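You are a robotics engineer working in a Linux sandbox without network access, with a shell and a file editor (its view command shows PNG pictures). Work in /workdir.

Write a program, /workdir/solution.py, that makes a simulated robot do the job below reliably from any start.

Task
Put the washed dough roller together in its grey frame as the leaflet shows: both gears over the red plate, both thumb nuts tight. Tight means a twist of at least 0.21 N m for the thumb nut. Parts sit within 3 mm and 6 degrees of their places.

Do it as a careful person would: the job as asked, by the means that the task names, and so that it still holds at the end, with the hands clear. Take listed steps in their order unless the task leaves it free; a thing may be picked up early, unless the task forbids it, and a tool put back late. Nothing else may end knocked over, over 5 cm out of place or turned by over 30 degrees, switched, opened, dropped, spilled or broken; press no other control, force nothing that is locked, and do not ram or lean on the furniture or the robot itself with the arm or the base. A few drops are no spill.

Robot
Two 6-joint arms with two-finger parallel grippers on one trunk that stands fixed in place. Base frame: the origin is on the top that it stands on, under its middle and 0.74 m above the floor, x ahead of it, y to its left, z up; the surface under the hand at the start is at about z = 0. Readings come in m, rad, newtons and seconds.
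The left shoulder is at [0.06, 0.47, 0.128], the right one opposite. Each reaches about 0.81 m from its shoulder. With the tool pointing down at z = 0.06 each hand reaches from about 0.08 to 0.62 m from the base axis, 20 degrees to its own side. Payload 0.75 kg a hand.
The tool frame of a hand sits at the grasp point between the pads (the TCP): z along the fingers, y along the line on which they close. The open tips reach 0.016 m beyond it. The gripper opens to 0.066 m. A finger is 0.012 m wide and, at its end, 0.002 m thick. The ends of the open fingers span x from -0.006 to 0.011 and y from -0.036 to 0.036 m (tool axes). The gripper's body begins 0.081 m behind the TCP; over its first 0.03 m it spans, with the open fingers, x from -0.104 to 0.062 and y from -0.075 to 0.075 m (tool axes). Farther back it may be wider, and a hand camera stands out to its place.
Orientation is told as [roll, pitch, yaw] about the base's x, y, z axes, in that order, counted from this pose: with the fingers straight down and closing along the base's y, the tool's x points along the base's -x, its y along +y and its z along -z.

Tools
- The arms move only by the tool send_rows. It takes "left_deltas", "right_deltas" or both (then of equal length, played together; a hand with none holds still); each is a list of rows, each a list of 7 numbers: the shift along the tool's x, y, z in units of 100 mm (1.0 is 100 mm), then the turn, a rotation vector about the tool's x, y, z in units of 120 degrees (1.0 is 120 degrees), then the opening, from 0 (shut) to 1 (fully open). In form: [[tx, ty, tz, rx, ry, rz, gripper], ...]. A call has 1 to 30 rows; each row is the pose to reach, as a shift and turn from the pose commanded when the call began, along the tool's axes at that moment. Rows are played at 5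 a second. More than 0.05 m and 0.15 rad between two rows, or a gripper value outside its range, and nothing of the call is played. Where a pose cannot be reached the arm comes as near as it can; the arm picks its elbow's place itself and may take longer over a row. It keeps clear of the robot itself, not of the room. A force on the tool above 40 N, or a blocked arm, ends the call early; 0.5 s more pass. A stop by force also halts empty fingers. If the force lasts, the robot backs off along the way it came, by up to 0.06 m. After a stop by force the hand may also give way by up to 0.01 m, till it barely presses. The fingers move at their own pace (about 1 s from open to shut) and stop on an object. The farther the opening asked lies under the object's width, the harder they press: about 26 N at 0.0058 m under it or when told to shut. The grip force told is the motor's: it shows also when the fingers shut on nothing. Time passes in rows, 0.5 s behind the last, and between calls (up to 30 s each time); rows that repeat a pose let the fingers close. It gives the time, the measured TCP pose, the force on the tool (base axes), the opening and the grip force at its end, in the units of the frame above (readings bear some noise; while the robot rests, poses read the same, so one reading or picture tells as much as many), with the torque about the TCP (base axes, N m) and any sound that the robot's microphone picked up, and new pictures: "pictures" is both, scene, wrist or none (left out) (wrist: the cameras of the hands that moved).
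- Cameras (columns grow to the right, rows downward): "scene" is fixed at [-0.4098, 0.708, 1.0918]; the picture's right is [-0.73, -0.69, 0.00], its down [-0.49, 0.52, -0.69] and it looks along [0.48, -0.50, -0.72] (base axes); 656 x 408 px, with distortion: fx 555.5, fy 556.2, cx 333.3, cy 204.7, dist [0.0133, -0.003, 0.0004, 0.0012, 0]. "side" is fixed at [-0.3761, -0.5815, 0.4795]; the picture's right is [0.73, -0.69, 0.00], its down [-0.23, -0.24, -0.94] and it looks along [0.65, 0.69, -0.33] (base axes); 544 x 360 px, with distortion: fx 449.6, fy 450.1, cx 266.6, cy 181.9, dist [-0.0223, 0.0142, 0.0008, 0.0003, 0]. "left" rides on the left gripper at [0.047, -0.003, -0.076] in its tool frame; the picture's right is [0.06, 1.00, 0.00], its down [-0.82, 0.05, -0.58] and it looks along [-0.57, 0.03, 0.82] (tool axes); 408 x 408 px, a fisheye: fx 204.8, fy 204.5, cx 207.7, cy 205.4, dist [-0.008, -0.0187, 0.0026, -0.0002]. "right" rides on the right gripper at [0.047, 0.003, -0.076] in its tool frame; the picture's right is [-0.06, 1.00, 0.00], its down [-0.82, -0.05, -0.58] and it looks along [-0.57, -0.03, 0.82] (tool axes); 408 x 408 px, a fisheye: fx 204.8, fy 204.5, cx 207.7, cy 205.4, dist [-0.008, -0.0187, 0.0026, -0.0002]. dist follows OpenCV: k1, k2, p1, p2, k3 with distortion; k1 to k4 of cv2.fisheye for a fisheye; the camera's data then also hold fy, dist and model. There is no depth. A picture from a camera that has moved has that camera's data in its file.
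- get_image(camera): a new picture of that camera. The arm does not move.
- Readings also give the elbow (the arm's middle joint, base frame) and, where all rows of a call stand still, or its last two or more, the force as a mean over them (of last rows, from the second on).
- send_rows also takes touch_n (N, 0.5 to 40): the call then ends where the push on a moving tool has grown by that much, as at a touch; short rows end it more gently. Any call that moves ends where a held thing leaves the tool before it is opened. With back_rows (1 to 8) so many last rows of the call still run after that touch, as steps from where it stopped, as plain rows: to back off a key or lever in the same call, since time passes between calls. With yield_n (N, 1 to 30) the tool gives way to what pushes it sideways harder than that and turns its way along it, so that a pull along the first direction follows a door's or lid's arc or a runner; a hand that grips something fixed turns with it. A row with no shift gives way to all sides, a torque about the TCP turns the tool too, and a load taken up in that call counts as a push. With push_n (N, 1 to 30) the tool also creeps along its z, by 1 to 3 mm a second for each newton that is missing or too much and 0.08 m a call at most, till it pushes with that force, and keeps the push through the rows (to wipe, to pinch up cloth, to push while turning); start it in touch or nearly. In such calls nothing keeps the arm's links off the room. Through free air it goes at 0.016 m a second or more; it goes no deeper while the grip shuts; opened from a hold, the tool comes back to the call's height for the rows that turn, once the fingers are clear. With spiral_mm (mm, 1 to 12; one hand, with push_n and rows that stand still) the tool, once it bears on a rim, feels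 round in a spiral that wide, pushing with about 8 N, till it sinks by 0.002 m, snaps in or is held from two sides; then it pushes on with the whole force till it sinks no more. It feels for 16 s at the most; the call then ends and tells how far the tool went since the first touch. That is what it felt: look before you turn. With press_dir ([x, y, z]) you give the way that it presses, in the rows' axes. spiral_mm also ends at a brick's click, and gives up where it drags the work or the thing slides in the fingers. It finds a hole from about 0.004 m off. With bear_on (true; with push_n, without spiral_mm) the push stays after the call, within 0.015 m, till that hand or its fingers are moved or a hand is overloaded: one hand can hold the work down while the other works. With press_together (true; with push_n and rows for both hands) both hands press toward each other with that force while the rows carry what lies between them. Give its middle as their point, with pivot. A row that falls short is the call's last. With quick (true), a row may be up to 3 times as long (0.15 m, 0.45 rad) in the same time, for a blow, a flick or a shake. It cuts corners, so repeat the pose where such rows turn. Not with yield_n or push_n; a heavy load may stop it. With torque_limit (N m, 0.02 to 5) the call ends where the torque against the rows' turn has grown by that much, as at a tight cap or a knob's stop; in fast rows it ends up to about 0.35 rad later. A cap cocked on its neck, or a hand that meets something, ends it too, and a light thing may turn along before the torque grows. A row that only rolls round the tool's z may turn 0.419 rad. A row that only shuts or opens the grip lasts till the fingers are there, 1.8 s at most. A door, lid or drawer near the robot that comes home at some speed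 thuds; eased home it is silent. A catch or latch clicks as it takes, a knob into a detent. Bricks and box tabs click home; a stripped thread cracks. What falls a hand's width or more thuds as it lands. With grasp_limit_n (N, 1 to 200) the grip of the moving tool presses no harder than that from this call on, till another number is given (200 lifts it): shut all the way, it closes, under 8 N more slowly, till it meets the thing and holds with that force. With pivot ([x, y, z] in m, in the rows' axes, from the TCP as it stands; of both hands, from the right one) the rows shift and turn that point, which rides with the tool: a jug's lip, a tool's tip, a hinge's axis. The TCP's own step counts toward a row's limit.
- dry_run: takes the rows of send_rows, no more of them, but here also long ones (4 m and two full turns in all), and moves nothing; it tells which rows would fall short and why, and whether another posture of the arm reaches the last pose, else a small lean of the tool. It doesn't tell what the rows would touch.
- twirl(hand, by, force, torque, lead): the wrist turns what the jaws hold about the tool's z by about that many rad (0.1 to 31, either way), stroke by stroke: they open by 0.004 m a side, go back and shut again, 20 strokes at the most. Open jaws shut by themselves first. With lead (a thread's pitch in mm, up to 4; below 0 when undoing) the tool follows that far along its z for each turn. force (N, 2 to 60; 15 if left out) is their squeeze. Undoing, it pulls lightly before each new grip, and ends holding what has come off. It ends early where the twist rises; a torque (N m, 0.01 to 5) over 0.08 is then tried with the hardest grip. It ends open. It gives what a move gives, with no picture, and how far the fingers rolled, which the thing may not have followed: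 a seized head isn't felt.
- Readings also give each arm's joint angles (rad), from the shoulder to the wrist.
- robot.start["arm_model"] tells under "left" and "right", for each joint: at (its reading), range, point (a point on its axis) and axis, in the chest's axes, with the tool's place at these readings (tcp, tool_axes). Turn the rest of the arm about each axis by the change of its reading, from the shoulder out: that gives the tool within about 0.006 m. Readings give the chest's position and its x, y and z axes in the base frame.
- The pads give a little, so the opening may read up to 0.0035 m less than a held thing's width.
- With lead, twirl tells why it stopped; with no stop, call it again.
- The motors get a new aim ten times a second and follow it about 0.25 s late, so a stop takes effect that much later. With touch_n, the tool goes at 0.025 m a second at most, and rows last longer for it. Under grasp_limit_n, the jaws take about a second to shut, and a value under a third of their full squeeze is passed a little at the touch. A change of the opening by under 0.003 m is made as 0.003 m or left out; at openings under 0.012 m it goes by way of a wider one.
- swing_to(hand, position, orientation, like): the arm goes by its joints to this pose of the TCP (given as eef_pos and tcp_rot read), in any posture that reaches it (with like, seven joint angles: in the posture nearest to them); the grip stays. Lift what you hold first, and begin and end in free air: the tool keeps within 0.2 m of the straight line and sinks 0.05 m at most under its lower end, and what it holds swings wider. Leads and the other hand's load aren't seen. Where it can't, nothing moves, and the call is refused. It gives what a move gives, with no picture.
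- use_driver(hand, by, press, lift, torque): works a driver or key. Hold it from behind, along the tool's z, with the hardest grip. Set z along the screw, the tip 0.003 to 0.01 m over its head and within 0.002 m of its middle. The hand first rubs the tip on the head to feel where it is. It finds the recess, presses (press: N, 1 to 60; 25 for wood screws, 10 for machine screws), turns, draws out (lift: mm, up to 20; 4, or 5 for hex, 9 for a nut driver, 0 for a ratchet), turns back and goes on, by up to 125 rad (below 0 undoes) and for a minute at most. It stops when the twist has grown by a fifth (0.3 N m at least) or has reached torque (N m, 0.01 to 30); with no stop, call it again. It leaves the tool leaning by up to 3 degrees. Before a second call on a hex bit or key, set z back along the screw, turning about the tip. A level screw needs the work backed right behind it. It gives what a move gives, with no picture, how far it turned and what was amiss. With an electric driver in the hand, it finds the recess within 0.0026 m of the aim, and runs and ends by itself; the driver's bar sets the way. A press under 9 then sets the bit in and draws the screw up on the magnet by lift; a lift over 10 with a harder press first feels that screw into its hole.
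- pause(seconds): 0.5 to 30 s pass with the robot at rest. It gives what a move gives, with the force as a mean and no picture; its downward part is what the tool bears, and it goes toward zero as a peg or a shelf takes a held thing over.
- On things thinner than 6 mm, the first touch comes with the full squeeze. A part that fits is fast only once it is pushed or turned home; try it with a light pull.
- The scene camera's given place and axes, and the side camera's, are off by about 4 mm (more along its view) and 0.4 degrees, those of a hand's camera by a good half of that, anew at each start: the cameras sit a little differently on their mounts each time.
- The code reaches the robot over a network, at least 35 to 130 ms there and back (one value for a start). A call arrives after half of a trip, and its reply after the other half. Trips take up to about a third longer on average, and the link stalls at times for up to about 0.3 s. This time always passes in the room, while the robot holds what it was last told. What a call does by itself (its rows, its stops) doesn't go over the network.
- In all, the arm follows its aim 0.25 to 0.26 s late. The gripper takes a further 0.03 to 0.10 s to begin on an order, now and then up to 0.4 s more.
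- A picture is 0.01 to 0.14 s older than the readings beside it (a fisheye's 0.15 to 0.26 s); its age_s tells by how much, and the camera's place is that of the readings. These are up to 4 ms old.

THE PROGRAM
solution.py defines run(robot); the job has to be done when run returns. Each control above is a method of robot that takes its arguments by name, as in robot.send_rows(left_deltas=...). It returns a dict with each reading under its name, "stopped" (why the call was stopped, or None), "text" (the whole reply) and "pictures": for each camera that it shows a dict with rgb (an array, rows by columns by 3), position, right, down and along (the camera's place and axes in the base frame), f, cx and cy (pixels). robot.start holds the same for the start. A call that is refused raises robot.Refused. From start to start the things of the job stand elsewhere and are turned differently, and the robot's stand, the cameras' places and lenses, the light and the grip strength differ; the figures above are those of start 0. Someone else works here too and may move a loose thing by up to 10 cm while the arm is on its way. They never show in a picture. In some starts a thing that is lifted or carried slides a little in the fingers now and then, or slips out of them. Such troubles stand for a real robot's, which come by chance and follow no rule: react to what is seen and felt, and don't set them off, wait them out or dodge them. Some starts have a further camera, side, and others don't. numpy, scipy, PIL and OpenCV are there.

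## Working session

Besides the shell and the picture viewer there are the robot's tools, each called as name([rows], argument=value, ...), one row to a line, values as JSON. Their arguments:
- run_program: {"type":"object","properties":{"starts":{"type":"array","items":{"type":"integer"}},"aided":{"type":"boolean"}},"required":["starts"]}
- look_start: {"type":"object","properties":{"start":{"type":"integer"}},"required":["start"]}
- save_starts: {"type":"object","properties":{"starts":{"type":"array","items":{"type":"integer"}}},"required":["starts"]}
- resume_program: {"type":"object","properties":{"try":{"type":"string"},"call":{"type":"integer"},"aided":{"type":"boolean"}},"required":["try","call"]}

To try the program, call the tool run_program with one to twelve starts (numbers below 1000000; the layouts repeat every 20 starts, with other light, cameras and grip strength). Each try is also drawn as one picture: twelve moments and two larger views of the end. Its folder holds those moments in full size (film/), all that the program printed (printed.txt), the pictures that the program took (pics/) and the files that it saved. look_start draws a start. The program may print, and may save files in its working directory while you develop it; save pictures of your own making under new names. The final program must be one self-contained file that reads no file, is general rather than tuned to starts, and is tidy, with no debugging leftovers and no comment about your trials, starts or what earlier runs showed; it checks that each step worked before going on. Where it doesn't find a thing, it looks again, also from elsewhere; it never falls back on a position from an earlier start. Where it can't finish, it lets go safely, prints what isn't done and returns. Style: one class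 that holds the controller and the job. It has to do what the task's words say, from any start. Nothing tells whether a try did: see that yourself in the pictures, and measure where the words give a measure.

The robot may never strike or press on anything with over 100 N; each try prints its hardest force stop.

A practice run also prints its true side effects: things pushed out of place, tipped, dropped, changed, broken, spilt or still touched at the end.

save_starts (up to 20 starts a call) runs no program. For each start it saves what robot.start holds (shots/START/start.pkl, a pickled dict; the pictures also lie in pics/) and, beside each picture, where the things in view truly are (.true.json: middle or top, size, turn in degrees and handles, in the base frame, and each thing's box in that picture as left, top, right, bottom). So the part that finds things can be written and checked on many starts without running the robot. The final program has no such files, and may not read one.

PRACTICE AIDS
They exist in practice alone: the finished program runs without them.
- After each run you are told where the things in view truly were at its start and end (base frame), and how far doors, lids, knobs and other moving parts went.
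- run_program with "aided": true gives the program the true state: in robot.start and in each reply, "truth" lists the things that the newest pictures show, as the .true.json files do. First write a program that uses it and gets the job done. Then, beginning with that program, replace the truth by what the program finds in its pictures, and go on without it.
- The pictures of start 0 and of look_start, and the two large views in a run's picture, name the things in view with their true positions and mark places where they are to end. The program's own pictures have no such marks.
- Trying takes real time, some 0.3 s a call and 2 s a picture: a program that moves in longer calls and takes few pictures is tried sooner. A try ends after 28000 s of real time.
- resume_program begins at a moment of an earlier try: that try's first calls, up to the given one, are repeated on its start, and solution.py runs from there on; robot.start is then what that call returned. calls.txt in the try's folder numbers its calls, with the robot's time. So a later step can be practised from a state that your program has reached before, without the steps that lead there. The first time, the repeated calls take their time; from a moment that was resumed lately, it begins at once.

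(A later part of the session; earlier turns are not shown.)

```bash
                  for x in range(-6, 7, 3) for z in range(-3, 13, 3) for tilt in range(-20, 21, 5)]
        for _, guess, _ in rank(view, kind.shape, slides, hiders, blur=2.5, alike=True)[:3]:
            other = match(view, kind, guess, HELD_SLACK, hiders, pinch, spreads=(4, 3, 2, 1.5, 1.2, 1, 0.8, 0.8))
            if other.quality > found.quality + 0.04:
                found = other
        found.motion = found.pose @ inverse(pose)  #D
        log('  held', round(found.quality, 2), round(found.filled, 2), round(found.shown, 2), twist(inverse(pinch) @ found.motion @ pinch) / ([MM] * 3 + [DEG] * 3), 'w', arm.width / MM)  #D
        snap('held', view, [(kind.shape, found.pose)])  #D
        if found.quality > 0.45:
            arm.held = inverse(arm.tool) @ found.pose
        return found.quality > 0.45

    def grip(self, part, way, pose, rise):
        """Comes down on a part at a pose and shuts the jaws on it. Tells whether they hold it."""
        arm, grasp = way.arm, way.grasp
        goal = pose @ way.alike @ grasp.tool
        arm.grip = min(1.0, (grasp.width + way.room) / FULL_OPENING)
        self.line(arm, raised(goal, rise * 0.8))
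        if self.line(arm, raised(goal, 5 * MM)):
            self.settle(arm, goal, PINCH, [1.5 * MM] * 2 + [1.2 * MM] + [1.5 * DEG] * 3, 5)
        if norm(self.miss(arm, goal, PINCH)[:3]) < 5 * MM:
            self.set_jaws(arm, 0)
            log('  gripped', arm.width / MM, self.miss(arm, goal, PINCH) / ([MM] * 3 + [DEG] * 3))  #D
            if 0.5 * grasp.width < arm.width and -6 * MM < arm.width - grasp.width < 3 * MM:
                self.unlist(part)
                shift = (inverse(arm.tool) @ goal)[:3, 3] * [1, 0, 1]
                arm.part, arm.grasp, arm.held = part, grasp, rigid(shift) @ inverse(grasp.tool)
                return True
            self.set_jaws(arm, max(arm.width, grasp.width) + way.room)
        log('! no grip', self.miss(arm, goal, PINCH) / ([MM] * 3 + [DEG] * 3))  #D
        self.line(arm, raised(arm.tool, rise), free=False)
        return False

    def pick_up(self, part, way):
        """Looks at the part from close by, grips it, lifts it and measures it in the hand."""
        arm, expected, rise = way.arm, part.pose, self.headroom(part)
        arm.grip = 1.0
        self.travel(arm, raised(expected @ way.alike @ way.grasp.tool, rise))
        pose = self.notice(self.look(arm), 0.26, part)
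        log('  close look', round(part.score, 2), twist(inverse(expected) @ part.pose) / ([MM] * 3 + [DEG] * 3), 'z', pose is not None and round(pose[2, 3] / MM, 1))  #D
        opening = min(way.grasp.width + way.room, FULL_OPENING)
        if pose is None or crowding(part.pose @ way.alike @ way.grasp.tool, opening, self.obstacles(part)) == np.inf:
            return False
        if not self.grip(part, way, pose, rise):
            return False
        self.line(arm, raised(arm.tool, rise), free=rise == LOOK_HEIGHT)
        self.see_held(arm, self.look(arm), self.scenery())
        return True

    def let_go(self, arm, room, rise):
        """Opens the jaws a little and draws the hand up."""
        part, arm.part = arm.part, None
        part.pose = arm.tool @ arm.held
        self.set_jaws(arm, arm.width + room + 2 * MM)
        self.line(arm, raised(arm.tool, rise))
        return part

    def set_down(self, arm, pose):
        """Stands the held part on the table."""
        self.travel(arm, raised(pose @ inverse(arm.held), LOOK_HEIGHT))
        self.see_held(arm, self.look(arm), self.scenery())
        goal = pose @ inverse(arm.held)
        self.line(arm, raised(goal, 8 * MM))
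        self.line(arm, raised(goal, -5 * MM), 3 * MM, free=False)
        log('  set down', self.miss(arm, goal, PINCH) / ([MM] * 3 + [DEG] * 3))  #D
        part = self.let_go(arm, JAW_ROOM, LOOK_HEIGHT)
        part.pose, part.span = pose, 0.3
        self.loose.append(part)
        if part.kind.handwheel is not None or pose[2, 2] < 0.9:
            self.tumbled.add(part.kind.name)

    def put_aside(self, arm):
        """Stands the held part on any free spot that the hand can reach as it holds it."""
        kind, things = arm.part.kind, self.obstacles()
        for poses in itertools.islice(self.free_spots(arm.part, kind.rests), 30):
            for pose in (pose @ alike for pose in poses for alike in kind.alike):
                tool = pose @ inverse(arm.held)
                if strain(arm, raised(tool, LOOK_HEIGHT)) + crowding(tool, arm.width + JAW_ROOM, things) < 15:
                    return self.set_down(arm, pose)
        raise RuntimeError('there is no room to put the %s down' % kind.name)

    # ------------------------------------------------------------ setting in

    def frame_in(self, view, hiders):
        """The frame's pose as a picture shows it."""
        found = self.fit_frame(view, self.frame, [thing for thing in hiders if thing[0] is not FRAME])
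        log('  frame', round(found.quality, 2), round(found.shown, 2), twist(inverse(self.frame) @ found.pose) / ([MM] * 3 + [DEG] * 3))  #D
        return found.pose if found.quality > 0.45 else self.frame

    def aim_at_seat(self, arm, seat):
        """The tool pose that seats the held part, from one picture of both the part and the frame."""
        view = self.look(arm)
        self.see_held(arm, view, self.fixtures())
        frame = self.frame_in(view, self.scenery() + [(arm.part.kind.body, arm.tool @ arm.held)])
        snap('seat', view, [(FRAME, frame), (arm.part.kind.shape, arm.tool @ arm.held)], self.scenery())  #D
        return frame @ seat @ inverse(arm.held)

    def height(self, arm, goal):
        """How far the held part is above its seat."""
        return -self.miss(arm, goal, arm.held[:3, 3])[2]

    def enter(self, arm, seat):
        """Brings the held part into the mouth of its seat. Returns the seating tool pose, or None."""
        kind = arm.part.kind
        for offset in OFFERS:
            goal = self.aim_at_seat(arm, seat)
            offered = rigid(self.frame[:3, :2] @ offset * MM) @ goal
            above = raised(offered, kind.entry + 4 * MM)
            self.line(arm, above)
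            self.settle(arm, above, arm.held[:3, 3], [0.6 * MM] * 2 + [2 * MM] + [DEG] * 2 + [0.5 * DEG])
            self.line(arm, raised(offered, max(kind.entry - 12 * MM, -2 * MM)), 3 * MM, free=False)
            log('  entered', self.miss(arm, goal, arm.held[:3, 3]) / ([MM] * 3 + [DEG] * 3), 'entry', kind.entry / MM)  #D
            if self.height(arm, goal) < (kind.entry - 5 * MM if kind.handwheel is None else kind.entry + 2 * MM):
                return goal
            self.line(arm, raised(goal, kind.entry + 12 * MM), free=False)
        return None

    def press(self, arm, goal, shift):
        """Presses the held part down while shifting it along the rollers. Returns how far it has shifted."""
        self.line(arm, rigid(self.frame[:3, 0] * shift) @ raised(goal, -3.5 * MM), 4 * MM, free=False)
        log('  pressed', shift / MM, self.miss(arm, goal, arm.held[:3, 3]) / ([MM] * 3 + [DEG] * 3))  #D
        return -self.miss(arm, goal, arm.held[:3, 3])[:3] @ self.frame[:3, 0]

    def bed_roller(self, arm, goal):
        """Works the held roller down between its blocks and leaves it in the middle of its end play."""
        for reach in (3 * MM, 4 * MM, 5 * MM):
            self.press(arm, goal, reach)
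            ends = [self.press(arm, goal, shift) for shift in (-reach, reach)]
            if self.height(arm, goal) < 1.5 * MM:
                break
        middle = rigid(self.frame[:3, 0] * (np.mean(ends) - ends[1])) @ arm.tool
        self.settle(arm, middle, arm.held[:3, 3], [0.8 * MM, 0.35 * MM, 1.5 * MM] + [1.5 * DEG] * 3, free=False)

    def lower(self, arm, goal, seat, drop):
        """Takes the held part down its guides, a block leaning away from the roller's collar."""
        outward = np.sign(seat[0, 3])
        if arm.part.kind.entry > 0.02:
            lean = rigid(self.frame[:3, 0] * outward * 1.5 * MM)
            self.line(arm, lean @ raised(goal, max(drop, 9 * MM)), 8 * MM, free=False)
        for shift in (1.5 * outward, 3.5, -3.5, 5, -5) * (not drop):
            self.press(arm, goal, shift * MM)
            if self.height(arm, goal) < 1.6 * MM:
                break

    def screw_down(self, arm, goal):
        """Runs the held nut down its stud stroke by stroke, and returns the twist that it took."""
        part, end, height = arm.part, JOINT_HIGH[5], self.height(arm, goal)
        running, hardest, strained = [], 0.0, 0.0
        for stroke in range(18):
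            rise = 0.0
            while arm.aim[5] < end - 0.01 and hardest < TWIST and strained < 3:
                step = min(end - arm.aim[5], 1.5 if height > 3.5 * MM else 0.3 if rise < 0.05 else 0.06)
                if not self.send(arm, [arm.aim + step * ROLL], 0.3):
                    break
                height -= step * part.kind.pitch / (2 * np.pi)
                rise = arm.torque - np.median(running or arm.torque)
                if rise < 0.05:
                    running.append(arm.torque)
                else:
                    hardest, strained = max(hardest, rise), strained + step * (rise > 0.12)
                    log('  rise', round(rise, 3), 'h', height / MM, 'w', arm.width / MM, 'q', round(arm.q[5], 2))  #D
            if hardest >= TWIST or strained >= 3:
                break
            arm.part = None
            self.set_jaws(arm, arm.grasp.width + JAW_ROOM)
            self.send(arm, [arm.aim - (end + arm.aim[5]) * ROLL], 0.4)
            grip = raised(goal, max(height, 0)) @ turn(Z, -end - joints_for(arm, goal)[5])
            self.settle(arm, grip, np.zeros(3), [0.8 * MM] * 2 + [1.3 * MM] + [DEG] * 2 + [5 * DEG], 4)
            self.set_jaws(arm, 0)
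            arm.part = part
        log('  screwed', round(hardest, 3), 'base', round(np.median(running), 3), 'h', height / MM, 'strokes', stroke + 1, 'strained', round(strained, 2))  #D
        return hardest

    def measure_seated(self, arm, part):
        """The match of a part near its seat, with its offset from there; None if it doesn't show."""
        kind, hiders = part.kind, self.scenery(part)
        arm.grip = 1.0
        for tool in self.vantages(arm, part)[:6:2]:
            self.travel(arm, tool)
            view = self.look(arm)
            frame = self.frame_in(view, self.scenery())
            seat, shown = frame @ part.seat, [(shape, frame @ inverse(self.frame) @ pose) for shape, pose in hiders]
            ranking = rank(view, kind.shape, [raised(seat, z * MM) for z in range(2, 40, 2)], shown, alike=True)
            found = max((match(view, kind, pose, SEATED_SLACK, shown) for pose in [seat] + [r[1] for r in ranking[:2]]),
                        key=lambda found: found.score)
            found.offset = twist(inverse(seat) @ found.pose)
            log('  check', kind.name, round(found.quality, 2), round(found.filled, 2), round(found.score, 2), round(found.shown, 2), found.offset / ([MM] * 3 + [DEG] * 3))  #D
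            snap('check', view, [(kind.shape, found.pose)], shown)  #D
            if found.score > GOOD_MATCH:
                return found
        return None

    def set_in(self, arm, plan):
        """Brings the held part into its seat and lets go."""
        kind, seat = arm.part.kind, plan.seat @ plan.place.alike
        self.travel(arm, raised(self.frame @ seat @ inverse(arm.held), kind.hover))
        checkpoint(self, 'set_in', plan)  #D
        if kind.handwheel is not None:
            self.line(arm, raised(self.aim_at_seat(arm, seat), kind.entry + 12 * MM))
        goal = self.enter(arm, seat)
        if goal is None:
            self.line(arm, raised(arm.tool, kind.hover - kind.entry))
            return self.put_aside(arm)
        if kind.pitch:
            checkpoint(self, 'screw', plan)  #D
            arm.part.twist = self.screw_down(arm, goal)
        elif kind.handwheel is not None:
            self.bed_roller(arm, goal)
        else:
            self.lower(arm, goal, plan.seat, plan.place.drop)
        log('  seated', self.miss(arm, goal, arm.held[:3, 3]) / ([MM] * 3 + [DEG] * 3))  #D
        part = self.let_go(arm, plan.place.room, kind.hover - plan.place.drop)
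        part.pose, part.seat, part.way = self.frame @ plan.seat, plan.seat, plan.place
        self.seated.append(part)
        self.measure_seated(arm, part)

    # ------------------------------------------------------------ the job

    def move(self, plan):
        """Carries out one planned move, and looks where the part went if it slips on the way."""
        arm = plan.pick.arm
        try:
            if self.pick_up(plan.part, plan.pick):
                if plan.spot is None:
                    self.set_in(arm, plan)
                else:
                    self.set_down(arm, plan.spot @ plan.place.alike)
        except InterruptedError as error:
            log('SLIP', error, arm.part.kind.name, (arm.tool @ arm.held)[:3, 3] / MM)  #D
            checkpoint(self, 'slip', plan)  #D
            self.tumbled.add(arm.part.kind.name)
            arm.part, arm.grip = None, 1.0
            self.line(arm, raised(arm.tool, 0.02))
            self.notice(self.look(arm))

    def fit_all(self, kind):
        for attempt in range(14):
            if not self.wanting(kind):
                return
            checkpoint(self, 'plan', None)  #D
            plan = self.plan(kind)
            for search in range(2):
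                if plan is None:
                    self.search(kind)
                    self.tumbled.add(kind.name)
                    plan = self.plan(kind)
            if plan is None:
                raise RuntimeError('no %s was found that a hand can take' % kind.name)
            self.move(plan)
        raise RuntimeError('a %s would not go in' % kind.name)

    def run(self):
        if self.frame is None:  #D
            self.survey()
        for kind in STEPS:
            self.fit_all(kind)
        for arm in self.arms:
            self.park(arm)


def run(robot):
    Assembler(robot).run()
E
python - <<'E'
p='/workdir/src/e_job.py'; s=open(p).read()
s=s.replace("""    def obstacles(self, without=None):
        walls = [(WALL, self.leaflet)] * (self.leaflet is not None)
        return self.scenery(without) + walls + [(ROBOT_FEET, np.eye(4))]
""","""    def bounds(self):
        return [(WALL, self.leaflet)] * (self.leaflet is not None) + [(ROBOT_FEET, np.eye(4))]

    def obstacles(self, without=None):
        return self.scenery(without) + self.bounds()
""")
s=s.replace("HELD_SLACK =","SEATED_SLACK = (0.8 * MM, 0.8 * MM, 2 * MM, 2.5 * DEG, 1.5 * DEG, 1 * DEG)\nHELD_SLACK =")
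open(p,'w').write(s)
E
cd dev; (python t18.py 0 1 2 3 4 5 6 7 8 9 > /tmp/a.txt 2>&1 &  python t18.py 10 11 12 13 14 15 16 17 18 19 > /tmp/b.txt 2>&1; wait); cut -c1-170 /tmp/a.txt /tmp/b.txt
```

```text
0 [ 270.   20.] R0/6 rL1/1 L0/6 | L0/9 | R0/4 L0/3 | L0/0 | L0/4 R0/5 | L0/0 R0/1 | R0/0 | R0/0 L2/1 16s
1 [320. -80.] R1/4 R1/8 | rL0/0 R0/9 | R0/4 L1/4 | L0/8 | R0/4 R0/5 | L0/0 R0/0 | L1/3 | R0/1 rL0/0 R0/2 12s
2 [ 320.   70.] L0/6 R6/6 | L0/9 | L0/3 R0/4 | L0/0 | R0/5 rR0/0 L0/4 | R0/0 L0/1 | L0/0 | L0/1 rR0/0 L0/10 13s
3 [ 220.   70.] L0/6 R0/7 | L0/9 | R0/4 rR0/0 L0/2 | L0/0 | R0/5 rR0/0 L0/4 | L0/0 R0/1 | L4/0 | R0/2 L4/1 20s
4 [ 320.   70.] R0/6 rR1/0 L0/6 | L0/9 | L0/2 R0/4 | L0/0 | R0/5 L1/5 | R0/0 L0/0 | L9/0 | L0/1 rR0/0 L0/10 12s
5 [320. -80.] R1/4 R0/12 | rL0/0 R0/9 | R0/4 R1/3 | L0/8 | R0/4 R0/5 | L0/0 R0/0 | R0/0 | R0/1 L0/9 10s
6 [ 320.   70.] R0/6 L11/5 | L0/9 | L0/2 R0/4 | L0/0 | L0/4 R0/5 | L0/0 R0/0 | L0/0 | L0/1 rR0/0 L0/10 9s
7 [ 320.   20.] R1/4 L0/6 | L0/9 | R0/4 rR0/0 L0/2 | L0/0 | L0/4 rR0/0 R0/5 | R0/0 L0/1 | R6/0 | L0/0 R0/2 14s
8 [ 320.   70.] R0/6 L0/6 | L0/9 | R0/4 rR0/0 L0/2 | L0/0 | L0/4 R2/5 | L0/0 R0/0 | L0/0 | L0/1 rR0/0 L0/10 14s
9 [ 270.   20.] R1/6 R1/8 | L0/9 | R0/4 L0/3 | L0/0 | R0/5 rR0/0 L0/4 | R0/0 L1/1 | R1/0 | R0/0 L2/1 14s
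10 [270. -80.] R1/4 R0/7 | L0/11 | R0/3 R0/4 | L0/1 | R0/4 R0/5 | L0/0 R0/0 | R0/0 | R0/1 L0/3 11s
11 [ 320.   70.] L0/6 R0/6 | L0/9 | L0/2 R0/4 | L0/0 | R0/5 rR0/0 L0/4 | R0/0 L0/0 | L12/0 | L0/1 rR0/0 L0/10 12s
12 [ 320.   70.] R1/4 rR0/0 L0/6 | L0/9 | R0/4 L5/3 | L0/0 | L0/4 R0/5 | L0/0 R0/0 | L0/0 | L0/1 rR0/0 L0/10 12s
13 [ 320.   20.] R0/6 rR4/0 L0/6 | L0/9 | L0/2 R0/4 | L0/0 | R0/5 rR0/0 L0/4 | R0/0 L0/1 | L11/0 | L0/0 R0/2 14s
14 [ 320.   70.] L0/6 R0/6 | L0/9 | R0/4 rR0/0 L0/2 | L0/0 | R0/5 L12/4 | L0/0 R0/0 | R1/0 | L0/1 rR0/0 L0/10 14s
15 [320. -30.] R1/4 L0/8 | L0/9 | L0/3 R0/4 | L0/0 | R0/5 R1/5 | L0/0 R0/0 | R2/0 | R0/0 L1/1 8s
16 [ 220.   20.] R0/7 R5/13 | L0/9 | R0/4 L1/3 | L0/0 | L0/4 R0/5 | L0/0 R0/2 | L0/0 | L0/0 R0/0 13s
17 [270. -30.] R0/6 R4/5 | L0/9 | R0/4 R1/3 | L0/0 | R0/5 R0/4 | L0/0 R1/0 | L0/0 | L0/0 R0/0 10s
18 [320. -30.] R0/7 R1/8 | L0/9 | L0/3 R0/4 | L0/0 | L0/4 R0/5 | R0/0 R0/0 | R4/0 | R0/0 L0/1 9s
19 [ 320.   20.] R0/6 L0/6 | L0/9 | R0/4 rR0/0 L0/2 | L0/0 | R0/5 rR0/0 L0/4 | R0/0 L0/1 | L5/0 | L0/0 R0/2 15s
```

```bash
cd /workdir && wc -l src/*.py && cat build.py && cat src/a_geometry.py src/b_models.py
```

```text
  247 src/a_geometry.py
  199 src/b_models.py
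  290 src/c_vision.py
  105 src/d_arms.py
  301 src/e_job.py
  115 src/f_track.py
   92 src/g_plan.py
  270 src/h_act.py
 1619 total
"""python build.py dev [state.pkl [hook]] | final"""
import sys,glob,re,os
src=''.join(open(f).read() for f in sorted(glob.glob('/workdir/src/[a-z]_*.py')))
if sys.argv[1]=='dev':
    src+=open('/workdir/dev/devtail.py').read()
    if len(sys.argv)>2: src+=f'RESUME = {os.path.abspath(glob.glob(sys.argv[2])[0])!r}\n'
    if len(sys.argv)>3: src+='HOOK = True\n'
else:
    src=''.join(l for l in src.splitlines(True) if not l.rstrip().endswith('#D'))
compile(src,'solution.py','exec'); open('/workdir/solution.py','w').write(src); print(len(src.splitlines()),'lines')
"""Puts the dough roller together as its leaflet shows.

Things are found by their colour and measured by laying their edge models over the pictures.
The fixed frame serves as the gauge that calibrates both arms. Every part is measured in the
hand before it is set in, and again in its place after it has been let go.
Poses are 4 x 4 matrices in the base frame; model sizes are written in millimetres.
"""
import itertools
from types import SimpleNamespace as Bunch

import cv2
import numpy as np
from scipy.spatial import ConvexHull
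from scipy.spatial.transform import Rotation

cv2.setNumThreads(1)

MM, DEG = 1e-3, np.pi / 180
X, Y, Z = np.eye(3)
TOOL_DOWN = np.diag([-1.0, 1.0, -1.0, 1.0])


# ---------------------------------------------------------------- poses

def rigid(position=(0, 0, 0), rotvec=(0, 0, 0)):
    pose = np.eye(4)
    pose[:3, :3] = cv2.Rodrigues(np.array(rotvec, float))[0]
    pose[:3, 3] = position
    return pose


def turn(axis, angle):
    return rigid(rotvec=np.multiply(axis, angle))


def from_axes(axes, position):
    u, _, v = np.linalg.svd(np.transpose(axes))
    pose = rigid(position)
    pose[:3, :3] = u @ v
    return pose


def inverse(pose):
    back = np.eye(4)
    back[:3, :3] = pose[:3, :3].T
    back[:3, 3] = -pose[:3, 3] @ pose[:3, :3]
    return back


def apply(pose, points):
    return points @ pose[:3, :3].T + pose[:3, 3]


def twist(pose):
    """Shift and rotation vector of a pose."""
    return np.r_[pose[:3, 3], Rotation.from_matrix(pose[:3, :3]).as_rotvec()]


def about(centre, motion):
    """The motion, given in the axes of the pose `centre`, as a motion in the base frame."""
    return centre @ motion @ inverse(centre)


def raised(pose, height):
    return rigid(Z * height) @ pose


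def between(start, end, share):
    """The pose that lies a share of the way from one pose to another."""
    step = twist(inverse(start) @ end) * share
    return start @ rigid(step[:3], step[3:])


def norm(vectors):
    return np.sqrt(np.sum(np.square(vectors), -1))


def unit(vectors):
    return vectors / (norm(vectors)[..., None] + 1e-12)


def angle_of(pose):
    return np.arccos(np.clip((np.trace(pose[:3, :3]) - 1) / 2, -1, 1))


# ---------------------------------------------------------------- arm kinematics
# Joints: waist, shoulder, elbow, forearm roll, wrist pitch, wrist roll.

def chain(arm, q):
    """Tool pose, and a point on each joint's axis with that axis."""
    waist = turn(Z, q[0])
    fore = waist @ turn(Y, q[1] + q[2])
    wrist = fore @ turn(Z, q[3])
    tool = wrist @ turn(Y, q[4]) @ turn(Z, q[5])
    lean = q[1] + arm.crank
    elbow = arm.shoulder + arm.lengths[0] * (np.sin(lean) * waist[:3, 0] + np.cos(lean) * Z)
    centre = elbow + arm.lengths[1] * fore[:3, 2]
    tool[:3, 3] = centre + arm.lengths[2] * tool[:3, 2]
    points = np.array([arm.shoulder, arm.shoulder, elbow, centre, centre, centre])
    axes = np.array([Z, waist[:3, 1], waist[:3, 1], fore[:3, 2], wrist[:3, 1], tool[:3, 2]])
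    return tool, points, axes


def forward(arm, q):
    return chain(arm, q)[0]


def jacobian(arm, q, point):
    _, points, axes = chain(arm, q)
    return np.vstack([np.cross(axes, point - points).T, axes.T])


def wrist_offset(arm, tool):
    return tool[:3, 3] - arm.lengths[2] * tool[:3, 2] - arm.shoulder


def solve_joints(arm, tool, roll_near=0.0):
    """Elbow-up joints for a tool pose; a pose out of reach gives a straight elbow."""
    upper, fore, _ = arm.lengths
    reach = wrist_offset(arm, tool)
    bend = np.arccos(np.clip((reach @ reach - upper ** 2 - fore ** 2) / (2 * upper * fore), -1, 1))
    waist = np.arctan2(reach[1], reach[0])
    lean = (np.arctan2(norm(reach[:2]), reach[2])
            - np.arctan2(fore * np.sin(bend), upper + fore * np.cos(bend)))
    rest = (turn(Z, waist) @ turn(Y, lean + bend))[:3, :3].T @ tool[:3, :3]
    roll = np.arctan2(rest[2, 1], -rest[2, 0])
    roll += 2 * np.pi * np.round((roll_near - roll) / (2 * np.pi))
    return np.array([waist, lean - arm.crank, bend + arm.crank, np.arctan2(rest[1, 2], rest[0, 2]),
                     np.arccos(np.clip(rest[2, 2], -1, 1)), roll])


def gravity_load(arm, q, payload=0.0):
    """Relative moment of the arm's weight, and of a payload in its hand, about each joint."""
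    tool, points, axes = chain(arm, q)
    load = np.zeros(6)
    hand = tool[:3, 3] - 0.1 * tool[:3, 2]
    for place, mass, joints in ((points[2], 0.5, 2), (points[4], 0.5, 4), (hand, 1.0, 6),
                                (tool[:3, 3], payload, 6)):
        lever = place - points[:joints]
        load[:joints] += mass * (axes[:joints, 1] * lever[:, 0] - axes[:joints, 0] * lever[:, 1])
    return load


# ---------------------------------------------------------------- edge models

def box(x0, x1, y0, y1, z0, z1):
    return np.array(list(itertools.product((x0, x1), (y0, y1), (z0, z1))), float)


def ring(radius, z, x=0.0, y=0.0):
    angles = np.linspace(0, 2 * np.pi, 25)
    return np.c_[x + radius * np.cos(angles), y + radius * np.sin(angles), np.full(25, z)]


def cylinder(radius, z0, z1, x=0.0, y=0.0):
    return np.vstack([ring(radius, z0, x, y)[1:], ring(radius, z1, x, y)[1:]])


def disc(radius, x0, x1):
    """A cylinder along x."""
    return cylinder(radius, x0, x1)[:, [2, 0, 1]]


def solid(pieces):
    """A union of convex pieces, each given by its corners."""
    hulls = [ConvexHull(np.asarray(piece) * MM) for piece in pieces]
    planes = [h.equations[np.unique(np.round(h.equations * 1e5).astype(int), True, axis=0)[1]]
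              for h in hulls]
    corners = np.vstack([h.points for h in hulls])
    low, high = corners.min(0), corners.max(0)
    return Bunch(hulls=hulls, planes=np.vstack(planes), corners=corners, centre=(low + high) / 2,
                 half=(high - low) / 2, radius=norm(high - low) / 2,
                 first=np.cumsum([0] + [len(p) for p in planes[:-1]]))


def distance(shape, points):
    """How far at least each point lies outside the shape; below zero inside it."""
    heights = points @ shape.planes[:, :3].T + shape.planes[:, 3]
    return np.maximum.reduceat(heights, shape.first, axis=1).min(1)


def clearance(points, things, far=0.03):
    """Least distance of the points from the (shape, pose) things, counted up to `far`."""
    least = far
    middle = points.mean(0)
    radius = norm(points - middle).max()
    for shape, pose in things:
        if norm(apply(pose, shape.centre) - middle) < radius + shape.radius + least:
            local = (points - pose[:3, 3]) @ pose[:3, :3]
            local = local[(np.abs(local - shape.centre) < shape.half + max(least, 0)).all(1)]
            if len(local):
                least = min(least, distance(shape, local).min())
    return least


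def hides(shape, eye, points, grow=-0.06 * MM):
    """Which of the sight lines from the eye to the points pass through the shape."""
    gap = (grow - shape.planes[:, :3] @ eye - shape.planes[:, 3]).astype(np.float32)
    rate = ((points - eye) @ shape.planes[:, :3].T).astype(np.float32)
    rate[np.abs(rate) < 1e-9] = 1e-9
    crossing = gap / rate
    enter = np.maximum.reduceat(np.where(rate < 0, crossing, 0), shape.first, axis=1)
    leave = np.minimum.reduceat(np.where(rate > 0, crossing, 1), shape.first, axis=1)
    return (np.maximum(enter, 0) < np.minimum(leave, 1)).any(1)


def edge_model(pieces, lines=(), step=1.0):
    """A solid with sample points along its creases, its outline edges and any drawn lines."""
    shape = solid(pieces)
    edges = []
    for hull in shape.hulls:
        normal = hull.equations[:, :3]
        for a, neighbours in enumerate(hull.neighbors):
            for k, b in enumerate(neighbours):
                if a < b and normal[a] @ normal[b] < 0.9995:
                    edges.append((*hull.points[np.delete(hull.simplices[a], k)], normal[a], normal[b]))
    for line in lines:
        edges += [(a * MM, b * MM, Z, -Z) for a, b in zip(line[:-1], line[1:])]
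    samples = []
    for start, end, left, right in edges:
        count = max(1, round(norm(end - start) / (step * MM)))
        samples += [(start + (end - start) * (k + 0.5) / count, unit(end - start), left, right)
                    for k in range(count)]
    points, along, left, right = np.transpose(samples, (1, 0, 2))
    across = np.cross(along, left)
    filled = sum(6 * (distance(shape, points + 0.05 * MM * (np.cos(a) * left + np.sin(a) * across)) < 0)
                 for a in (np.arange(60) + 0.37) * 6 * DEG)
    bend = (left * right).sum(1)
    keep = np.where(bend > 0.93, filled <= 190, (np.abs(filled - 180) > 21) & (filled < 345))
    keep = np.flatnonzero(keep | (bend < -0.999))
    keep = keep[np.unique(np.round(points[keep] * 2e4).astype(int), True, axis=0)[1]]
    keep = np.random.default_rng(0).permutation(keep)
    shape.points, shape.along = points[keep], along[keep]
    shape.left, shape.right, shape.smooth = left[keep], right[keep], bend[keep] > 0.93
    return shape


def surface_points(shape, spacing):
    """Points spread over the faces of a solid."""
    found = []
    for hull in shape.hulls:
        for corners in hull.points[hull.simplices]:
            n = int(norm(corners - np.roll(corners, 1, 0)).max() / (0.6 * spacing)) + 1
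            i, j = np.triu_indices(n + 1)
            found.append(np.c_[i, j - i, n - j] @ corners / n)
    found = np.vstack(found)
    return found[np.unique(np.floor(found / spacing).astype(int), True, axis=0)[1]]


# ---------------------------------------------------------------- the things
# In the frame's axes x runs along the rollers toward the red plate.

def frame_pieces():
    pieces = [box(-85, 115, -75, 75, 0, 8), box(79, 112.5, -50, 50, 8, 12.5),
              box(115, 138, -12.4, 12.4, 0, 3), box(-108, -85, -12.4, 12.4, 0, 3)]
    post = np.vstack([box(57, 73, 15.5, 36, 8, 124), box(59, 71, 17.5, 36, 124, 128)])
    key = np.vstack([box(-20, 20, 43, 63, 45.6, 53.6), box(-18, 18, 45, 61, 53.6, 58.3)])
    for side in (1, -1):
        pieces += [post * [side, 1, 1], post * [side, -1, 1],
                   box(57, 73, -15.5, 15.5, 8, 30) * [side, 1, 1],
                   cylinder(3.8, 128, 156, 65 * side, 27 * side),
                   box(-25.7, 25.7, 37.2, 68.7, 8, 45.6) * [1, side, 1], key * [1, side, 1]]
    return pieces


def block_pieces(height, groove_above, groove_below):
    angles = np.linspace(0, np.pi / 2, 5)
    arc = 6.5 * np.c_[np.sin(angles), np.cos(angles)]
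    half = [box(-11.5, 11.5, 6.5, 15, 0, height), box(8.5, 11.5, 15, 19, 0, height),
            box(-11.5, -8.5, 15, 19, 0, height)]
    half += [np.array([(x, y, z) for x in (-11.5, 11.5) for y, depth in arc[k:k + 2]
                       for z in (depth * groove_below, height - depth * groove_above)]) for k in range(4)]
    return half + [piece * [1, -1, 1] for piece in half]


def roller_pieces(handwheel, ribs=True):
    pieces = [disc(6, -82, 101 if handwheel else 94), disc(9.3, -53, 53), disc(21, 83.5, 93.3),
              disc(14 if ribs else 20.1, -48.6, 48.6)]
    if ribs:
        pieces += [disc(20.1, 15.33 * k - 1.15, 15.33 * k + 1.15) for k in range(-2, 3)]
        pieces += [disc(20.1, 44.7, 48.6), disc(20.1, -48.6, -44.7)]
    return pieces + [disc(27.5, 101, 111)] * handwheel


def chute_pieces():
    return [box(-46, 46, -28, 28, 15, 18), box(42.5, 46, -28, 28, 18, 34),
            box(-46, -42.5, -28, 28, 18, 34), box(-24.5, 24.5, -14.3, 14.3, 0, 15)]


def bridge_pieces():
    return [box(53, 77, -38, 38, 0, 12), box(-77, -53, -38, 38, 0, 12), box(-53, 53, -14, 14, 0, 12)]


def leaflet_model():
    """The leaning board with its printed grid; y runs away from the reader."""
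    def on_board(points):
        return apply(turn(X, 62 * DEG), np.array(points, float))

    lines = [[(-202, up, 0.1), (202, up, 0.1)] for up in (8, 95, 183, 270)]
    lines += [[(across, 95, 0.1), (across, 270, 0.1)] for across in (-101, 0, 101)]
    return edge_model([on_board(box(-210, 210, 0, 300, -1, 0))], map(on_board, lines), step=5)


FRAME = edge_model(frame_pieces(), step=2)
RED_PLATE = np.array([96, 0, 12.5]) * MM
LEAFLET = leaflet_model()
LEAFLET_STAND = solid([np.vstack([box(-210, 210, -10, 185, 0, 0), box(-210, 210, 135, 145, 267, 267)])])
WALL = solid([box(-900, 900, 195, 400, 0, 900)])
HANDWHEEL = solid([disc(27.5, 101, 111)])
REST = solid([box(-75, 75, -80, 80, 0, 12), box(55, 75, -80, 80, 0, 39), box(-75, -55, -80, 80, 0, 39)])
ROBOT_FEET = solid([cylinder(50, 0, 700), cylinder(105, 0, 30, 60, 470), cylinder(105, 0, 30, 60, -470),
                    cylinder(70, 0, 190, 60, 470), cylinder(70, 0, 190, 60, -470)])


# ---------------------------------------------------------------- the hand, in the tool's axes

FULL_OPENING = 0.066
PINCH = np.array([2.5, 0, 15.4]) * MM
FINGER_PIECES = [np.vstack([box(-1.6, 8, 0, 3, 15, 15.4), box(-13, 14.5, 3.3, 22, -20, -20),
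                            box(-25, 21, 5.5, 27, -45, -45)]),
                 box(-29, 29.5, 6.5, 29, -62, -41), box(-21, 20, 7.5, 28, -74, -60)]
FINGERS = {side: solid([piece * [1, side, 1] for piece in FINGER_PIECES]) for side in (1, -1)}
FINGER_POINTS = surface_points(FINGERS[1], 4.5 * MM)
RAIL = solid([box(-22, 19, -75, 75, -100, -73)])
PALM_POINTS = np.vstack([
    surface_points(RAIL, 6 * MM),
    surface_points(solid([box(-33, 28, -30, 30, -130, -84), box(-102, -48, -21, 21, -150, -90),
                          box(38, 55, -9, 9, -95, -72)]), 7 * MM),
    surface_points(solid([box(-35, 35, -35, 35, -235, -130)]), 20 * MM)])


def hand_points(opening):
    finger = FINGER_POINTS + Y * opening / 2
    return np.vstack([finger, finger * [1, -1, 1], PALM_POINTS])


def finger_lines(opening):
    """Points and directions of the finger edges that the hand camera sees against the room."""
    corners = np.array([(7.96, 0, 15.4), (-0.9, -0.15, 14.9), (-23.1, 6.1, -45.6),
                        (7.95, 3.56, 15.6), (14.2, 22.2, -19.9)]) * MM + Y * opening / 2
    points, along = [], []
    for a, b, count in ((0, 1, 8), (1, 2, 30), (3, 4, 25)):
        for side in (1, -1):
            start, end = corners[[a, b]] * [1, side, 1]
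            points += list(start + np.linspace(0.1, 0.92, count)[:, None] * (end - start))
            along += [unit(end - start)] * count
    return np.array(points), np.array(along)


# ---------------------------------------------------------------- the parts and the steps

TILTS = range(-40, 41, 10)
ALL_ROUND = range(-180, 180, 10)
ON_SIDE, ON_END, OVERTURNED = turn(X, np.pi / 2), turn(Y, np.pi / 2), turn(X, np.pi)


def pinches(point, yaws, width, tilts, beyond=0.0, pinch=PINCH, cost=0.0, seats=True):
    """Grasps with the fingertips at or beyond a point of a part, leaning about the closing line."""
    grasps = []
    for yaw, tilt in itertools.product(yaws, tilts):
        corner = 0 if beyond else 4.5 * abs(np.sin(tilt * DEG))
        tool = (rigid((point + Z * corner) * MM, Z * yaw * DEG) @ TOOL_DOWN @ turn(Y, tilt * DEG)
                @ rigid(Z * beyond * MM - pinch))
        grasps.append(Bunch(tool=tool, width=width * MM, cost=cost, seats=seats))
    return grasps


def make_kind(name, colour, pieces, grasps, seats, entry, lines=(), lies=(), **more):
    """A kind of part.

    `entry` is the height over its seat at which it first has to fit. `alike` are the motions that
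    leave it as it is, `rests` the ways it lies on the table, upright first, and `laid` the way in
    which it is laid out. `patch` is the piece of it that shows its colour.
    """
    kind = Bunch(name=name, colour=colour, shape=edge_model(pieces, lines), grasps=grasps,
                 seats=[rigid(np.multiply(seat, MM)) for seat in seats], entry=entry * MM, hover=(entry + 22) * MM,
                 alike=[np.eye(4), turn(Z, np.pi)], yaw_step=10, upright=np.eye(4), laid=np.eye(4), drops=[0.0],
                 mass=0.03, gloss=0.3, pitch=None, handwheel=None, lean_cost=0.0)
    kind.body = kind.patch = kind.shape
    vars(kind).update(more)
    kind.skin = surface_points(kind.body, 7 * MM)
    kind.rests = [raised(pose, -apply(pose, kind.shape.corners)[:, 2].min()) for pose in (kind.upright, *lies)]
    return kind


def block_kind(name, colour, height, grooves, seat, tips, **more):
    middle = (0, 0, height / 2)
    grasps = (pinches((0, 0, tips), [90], 23, TILTS) + pinches(middle, [90], 23, ALL_ROUND, 2, cost=5)
              + pinches(middle, [0], 37, ALL_ROUND, 2, cost=6, seats=False))
    alike, lies = [np.eye(4), turn(Z, np.pi)], [ON_END, ON_SIDE]
    if grooves[0] == grooves[1]:
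        alike += [raised(OVERTURNED @ pose, height * MM) for pose in alike]
    else:
        lies.append(OVERTURNED)
    return make_kind(name, colour, block_pieces(height, *grooves), grasps, [(65, 0, seat), (-65, 0, seat)],
                     128 - seat, lies=lies, alike=alike, **more)


def roller_kind(name, handwheel, seat, balance, slope):
    return make_kind(
        name, 'brass', roller_pieces(handwheel), pinches((balance, 0, 0), [0, 180], 40, range(-30, 31, 10), 8),
        [(0.6, 0, seat)], 6, hover=(152 - seat) * MM, handwheel=handwheel, mass=0.25, gloss=0.8,
        alike=[turn(X, lean * DEG) for lean in (0, -8, 8, -16, 16, -25, 25)], lean_cost=0.5, yaw_step=6,
        upright=turn(Y, -slope * DEG), laid=rigid(Z * 36 * MM),
        body=solid(roller_pieces(handwheel, ribs=False)), patch=solid([disc(21, 83.5, 93.3)]))


def chute_kind():
    grasps = [grasp for y in (0, -10, 10)
              for grasp in pinches((44.25, y, 22), [90, -90], 3.5, TILTS, cost=(y / 8) ** 2)]
    grasps += pinches((0, 0, 16.5), [0], 56, ALL_ROUND, 6, cost=8, seats=False)
    return make_kind('dough chute', 'green', chute_pieces(), grasps, [(0, 53, 45.6), (0, -53, 45.6)], 12.7,
                     lies=[OVERTURNED])


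def bridge_kind():
    grasps = pinches((0, 0, 4), [0], 28, TILTS) + pinches((0, 0, 6), [0], 28, ALL_ROUND, 2, cost=8, seats=False)
    return make_kind('bridge bar', 'black', bridge_pieces(), grasps, [(0, 0, 128)], 28, lies=[ON_END, OVERTURNED],
                     lines=[ring(4.5, z, 65 * side, 27 * side) for side in (1, -1) for z in (-0.05, 12.05)])


def nut_kind():
    grasps = [grasp for tilt in (0, 2, -2, 4, -4, 6, -6)
              for grasp in pinches((0, 0, 4), [0], 28, [tilt], pinch=PINCH * Z, cost=abs(tilt))]
    grasps += pinches((0, 0, 10.5), [0], 28, ALL_ROUND, 4, seats=False)
    return make_kind('thumb nut', 'brass', [cylinder(15, 5.5, 16), cylinder(9, 0, 5.5)], grasps,
                     [(65, 27, 140), (-65, -27, 140)], 16, lines=[ring(4.2, 16.05), ring(4.2, -0.05)],
                     lies=[ON_END, OVERTURNED], alike=[turn(Z, yaw * DEG) for yaw in range(0, 360, 30)],
                     pitch=1.25 * MM)


STEPS = [block_kind('lower bearing block', 'brass', 18, (1, 0), 30, 6, drops=np.arange(0, 0.041, 0.004)),
         roller_kind('handwheel roller', True, 47.5, 15.3, 2.8),
         block_kind('middle bearing block', 'blue', 41, (1, 1), 48, 26),
         roller_kind('plain roller', False, 88.5, 7.7, 0.4),
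         block_kind('upper bearing block', 'black', 38, (0, 1), 89, 25),
         chute_kind(), bridge_kind(), nut_kind()]


def headings(kind, rest, step):
    """The poses of a part that rests in some way, turned about the vertical as far as they differ."""
    def repeats(yaw):
        return any(angle_of(inverse(rest @ alike) @ turn(Z, yaw * DEG) @ rest) < DEG for alike in kind.alike)

    span = step if repeats(30) else 180 if repeats(180) else 360
    return [turn(Z, yaw * DEG) @ rest for yaw in range(0, span, step)]
```

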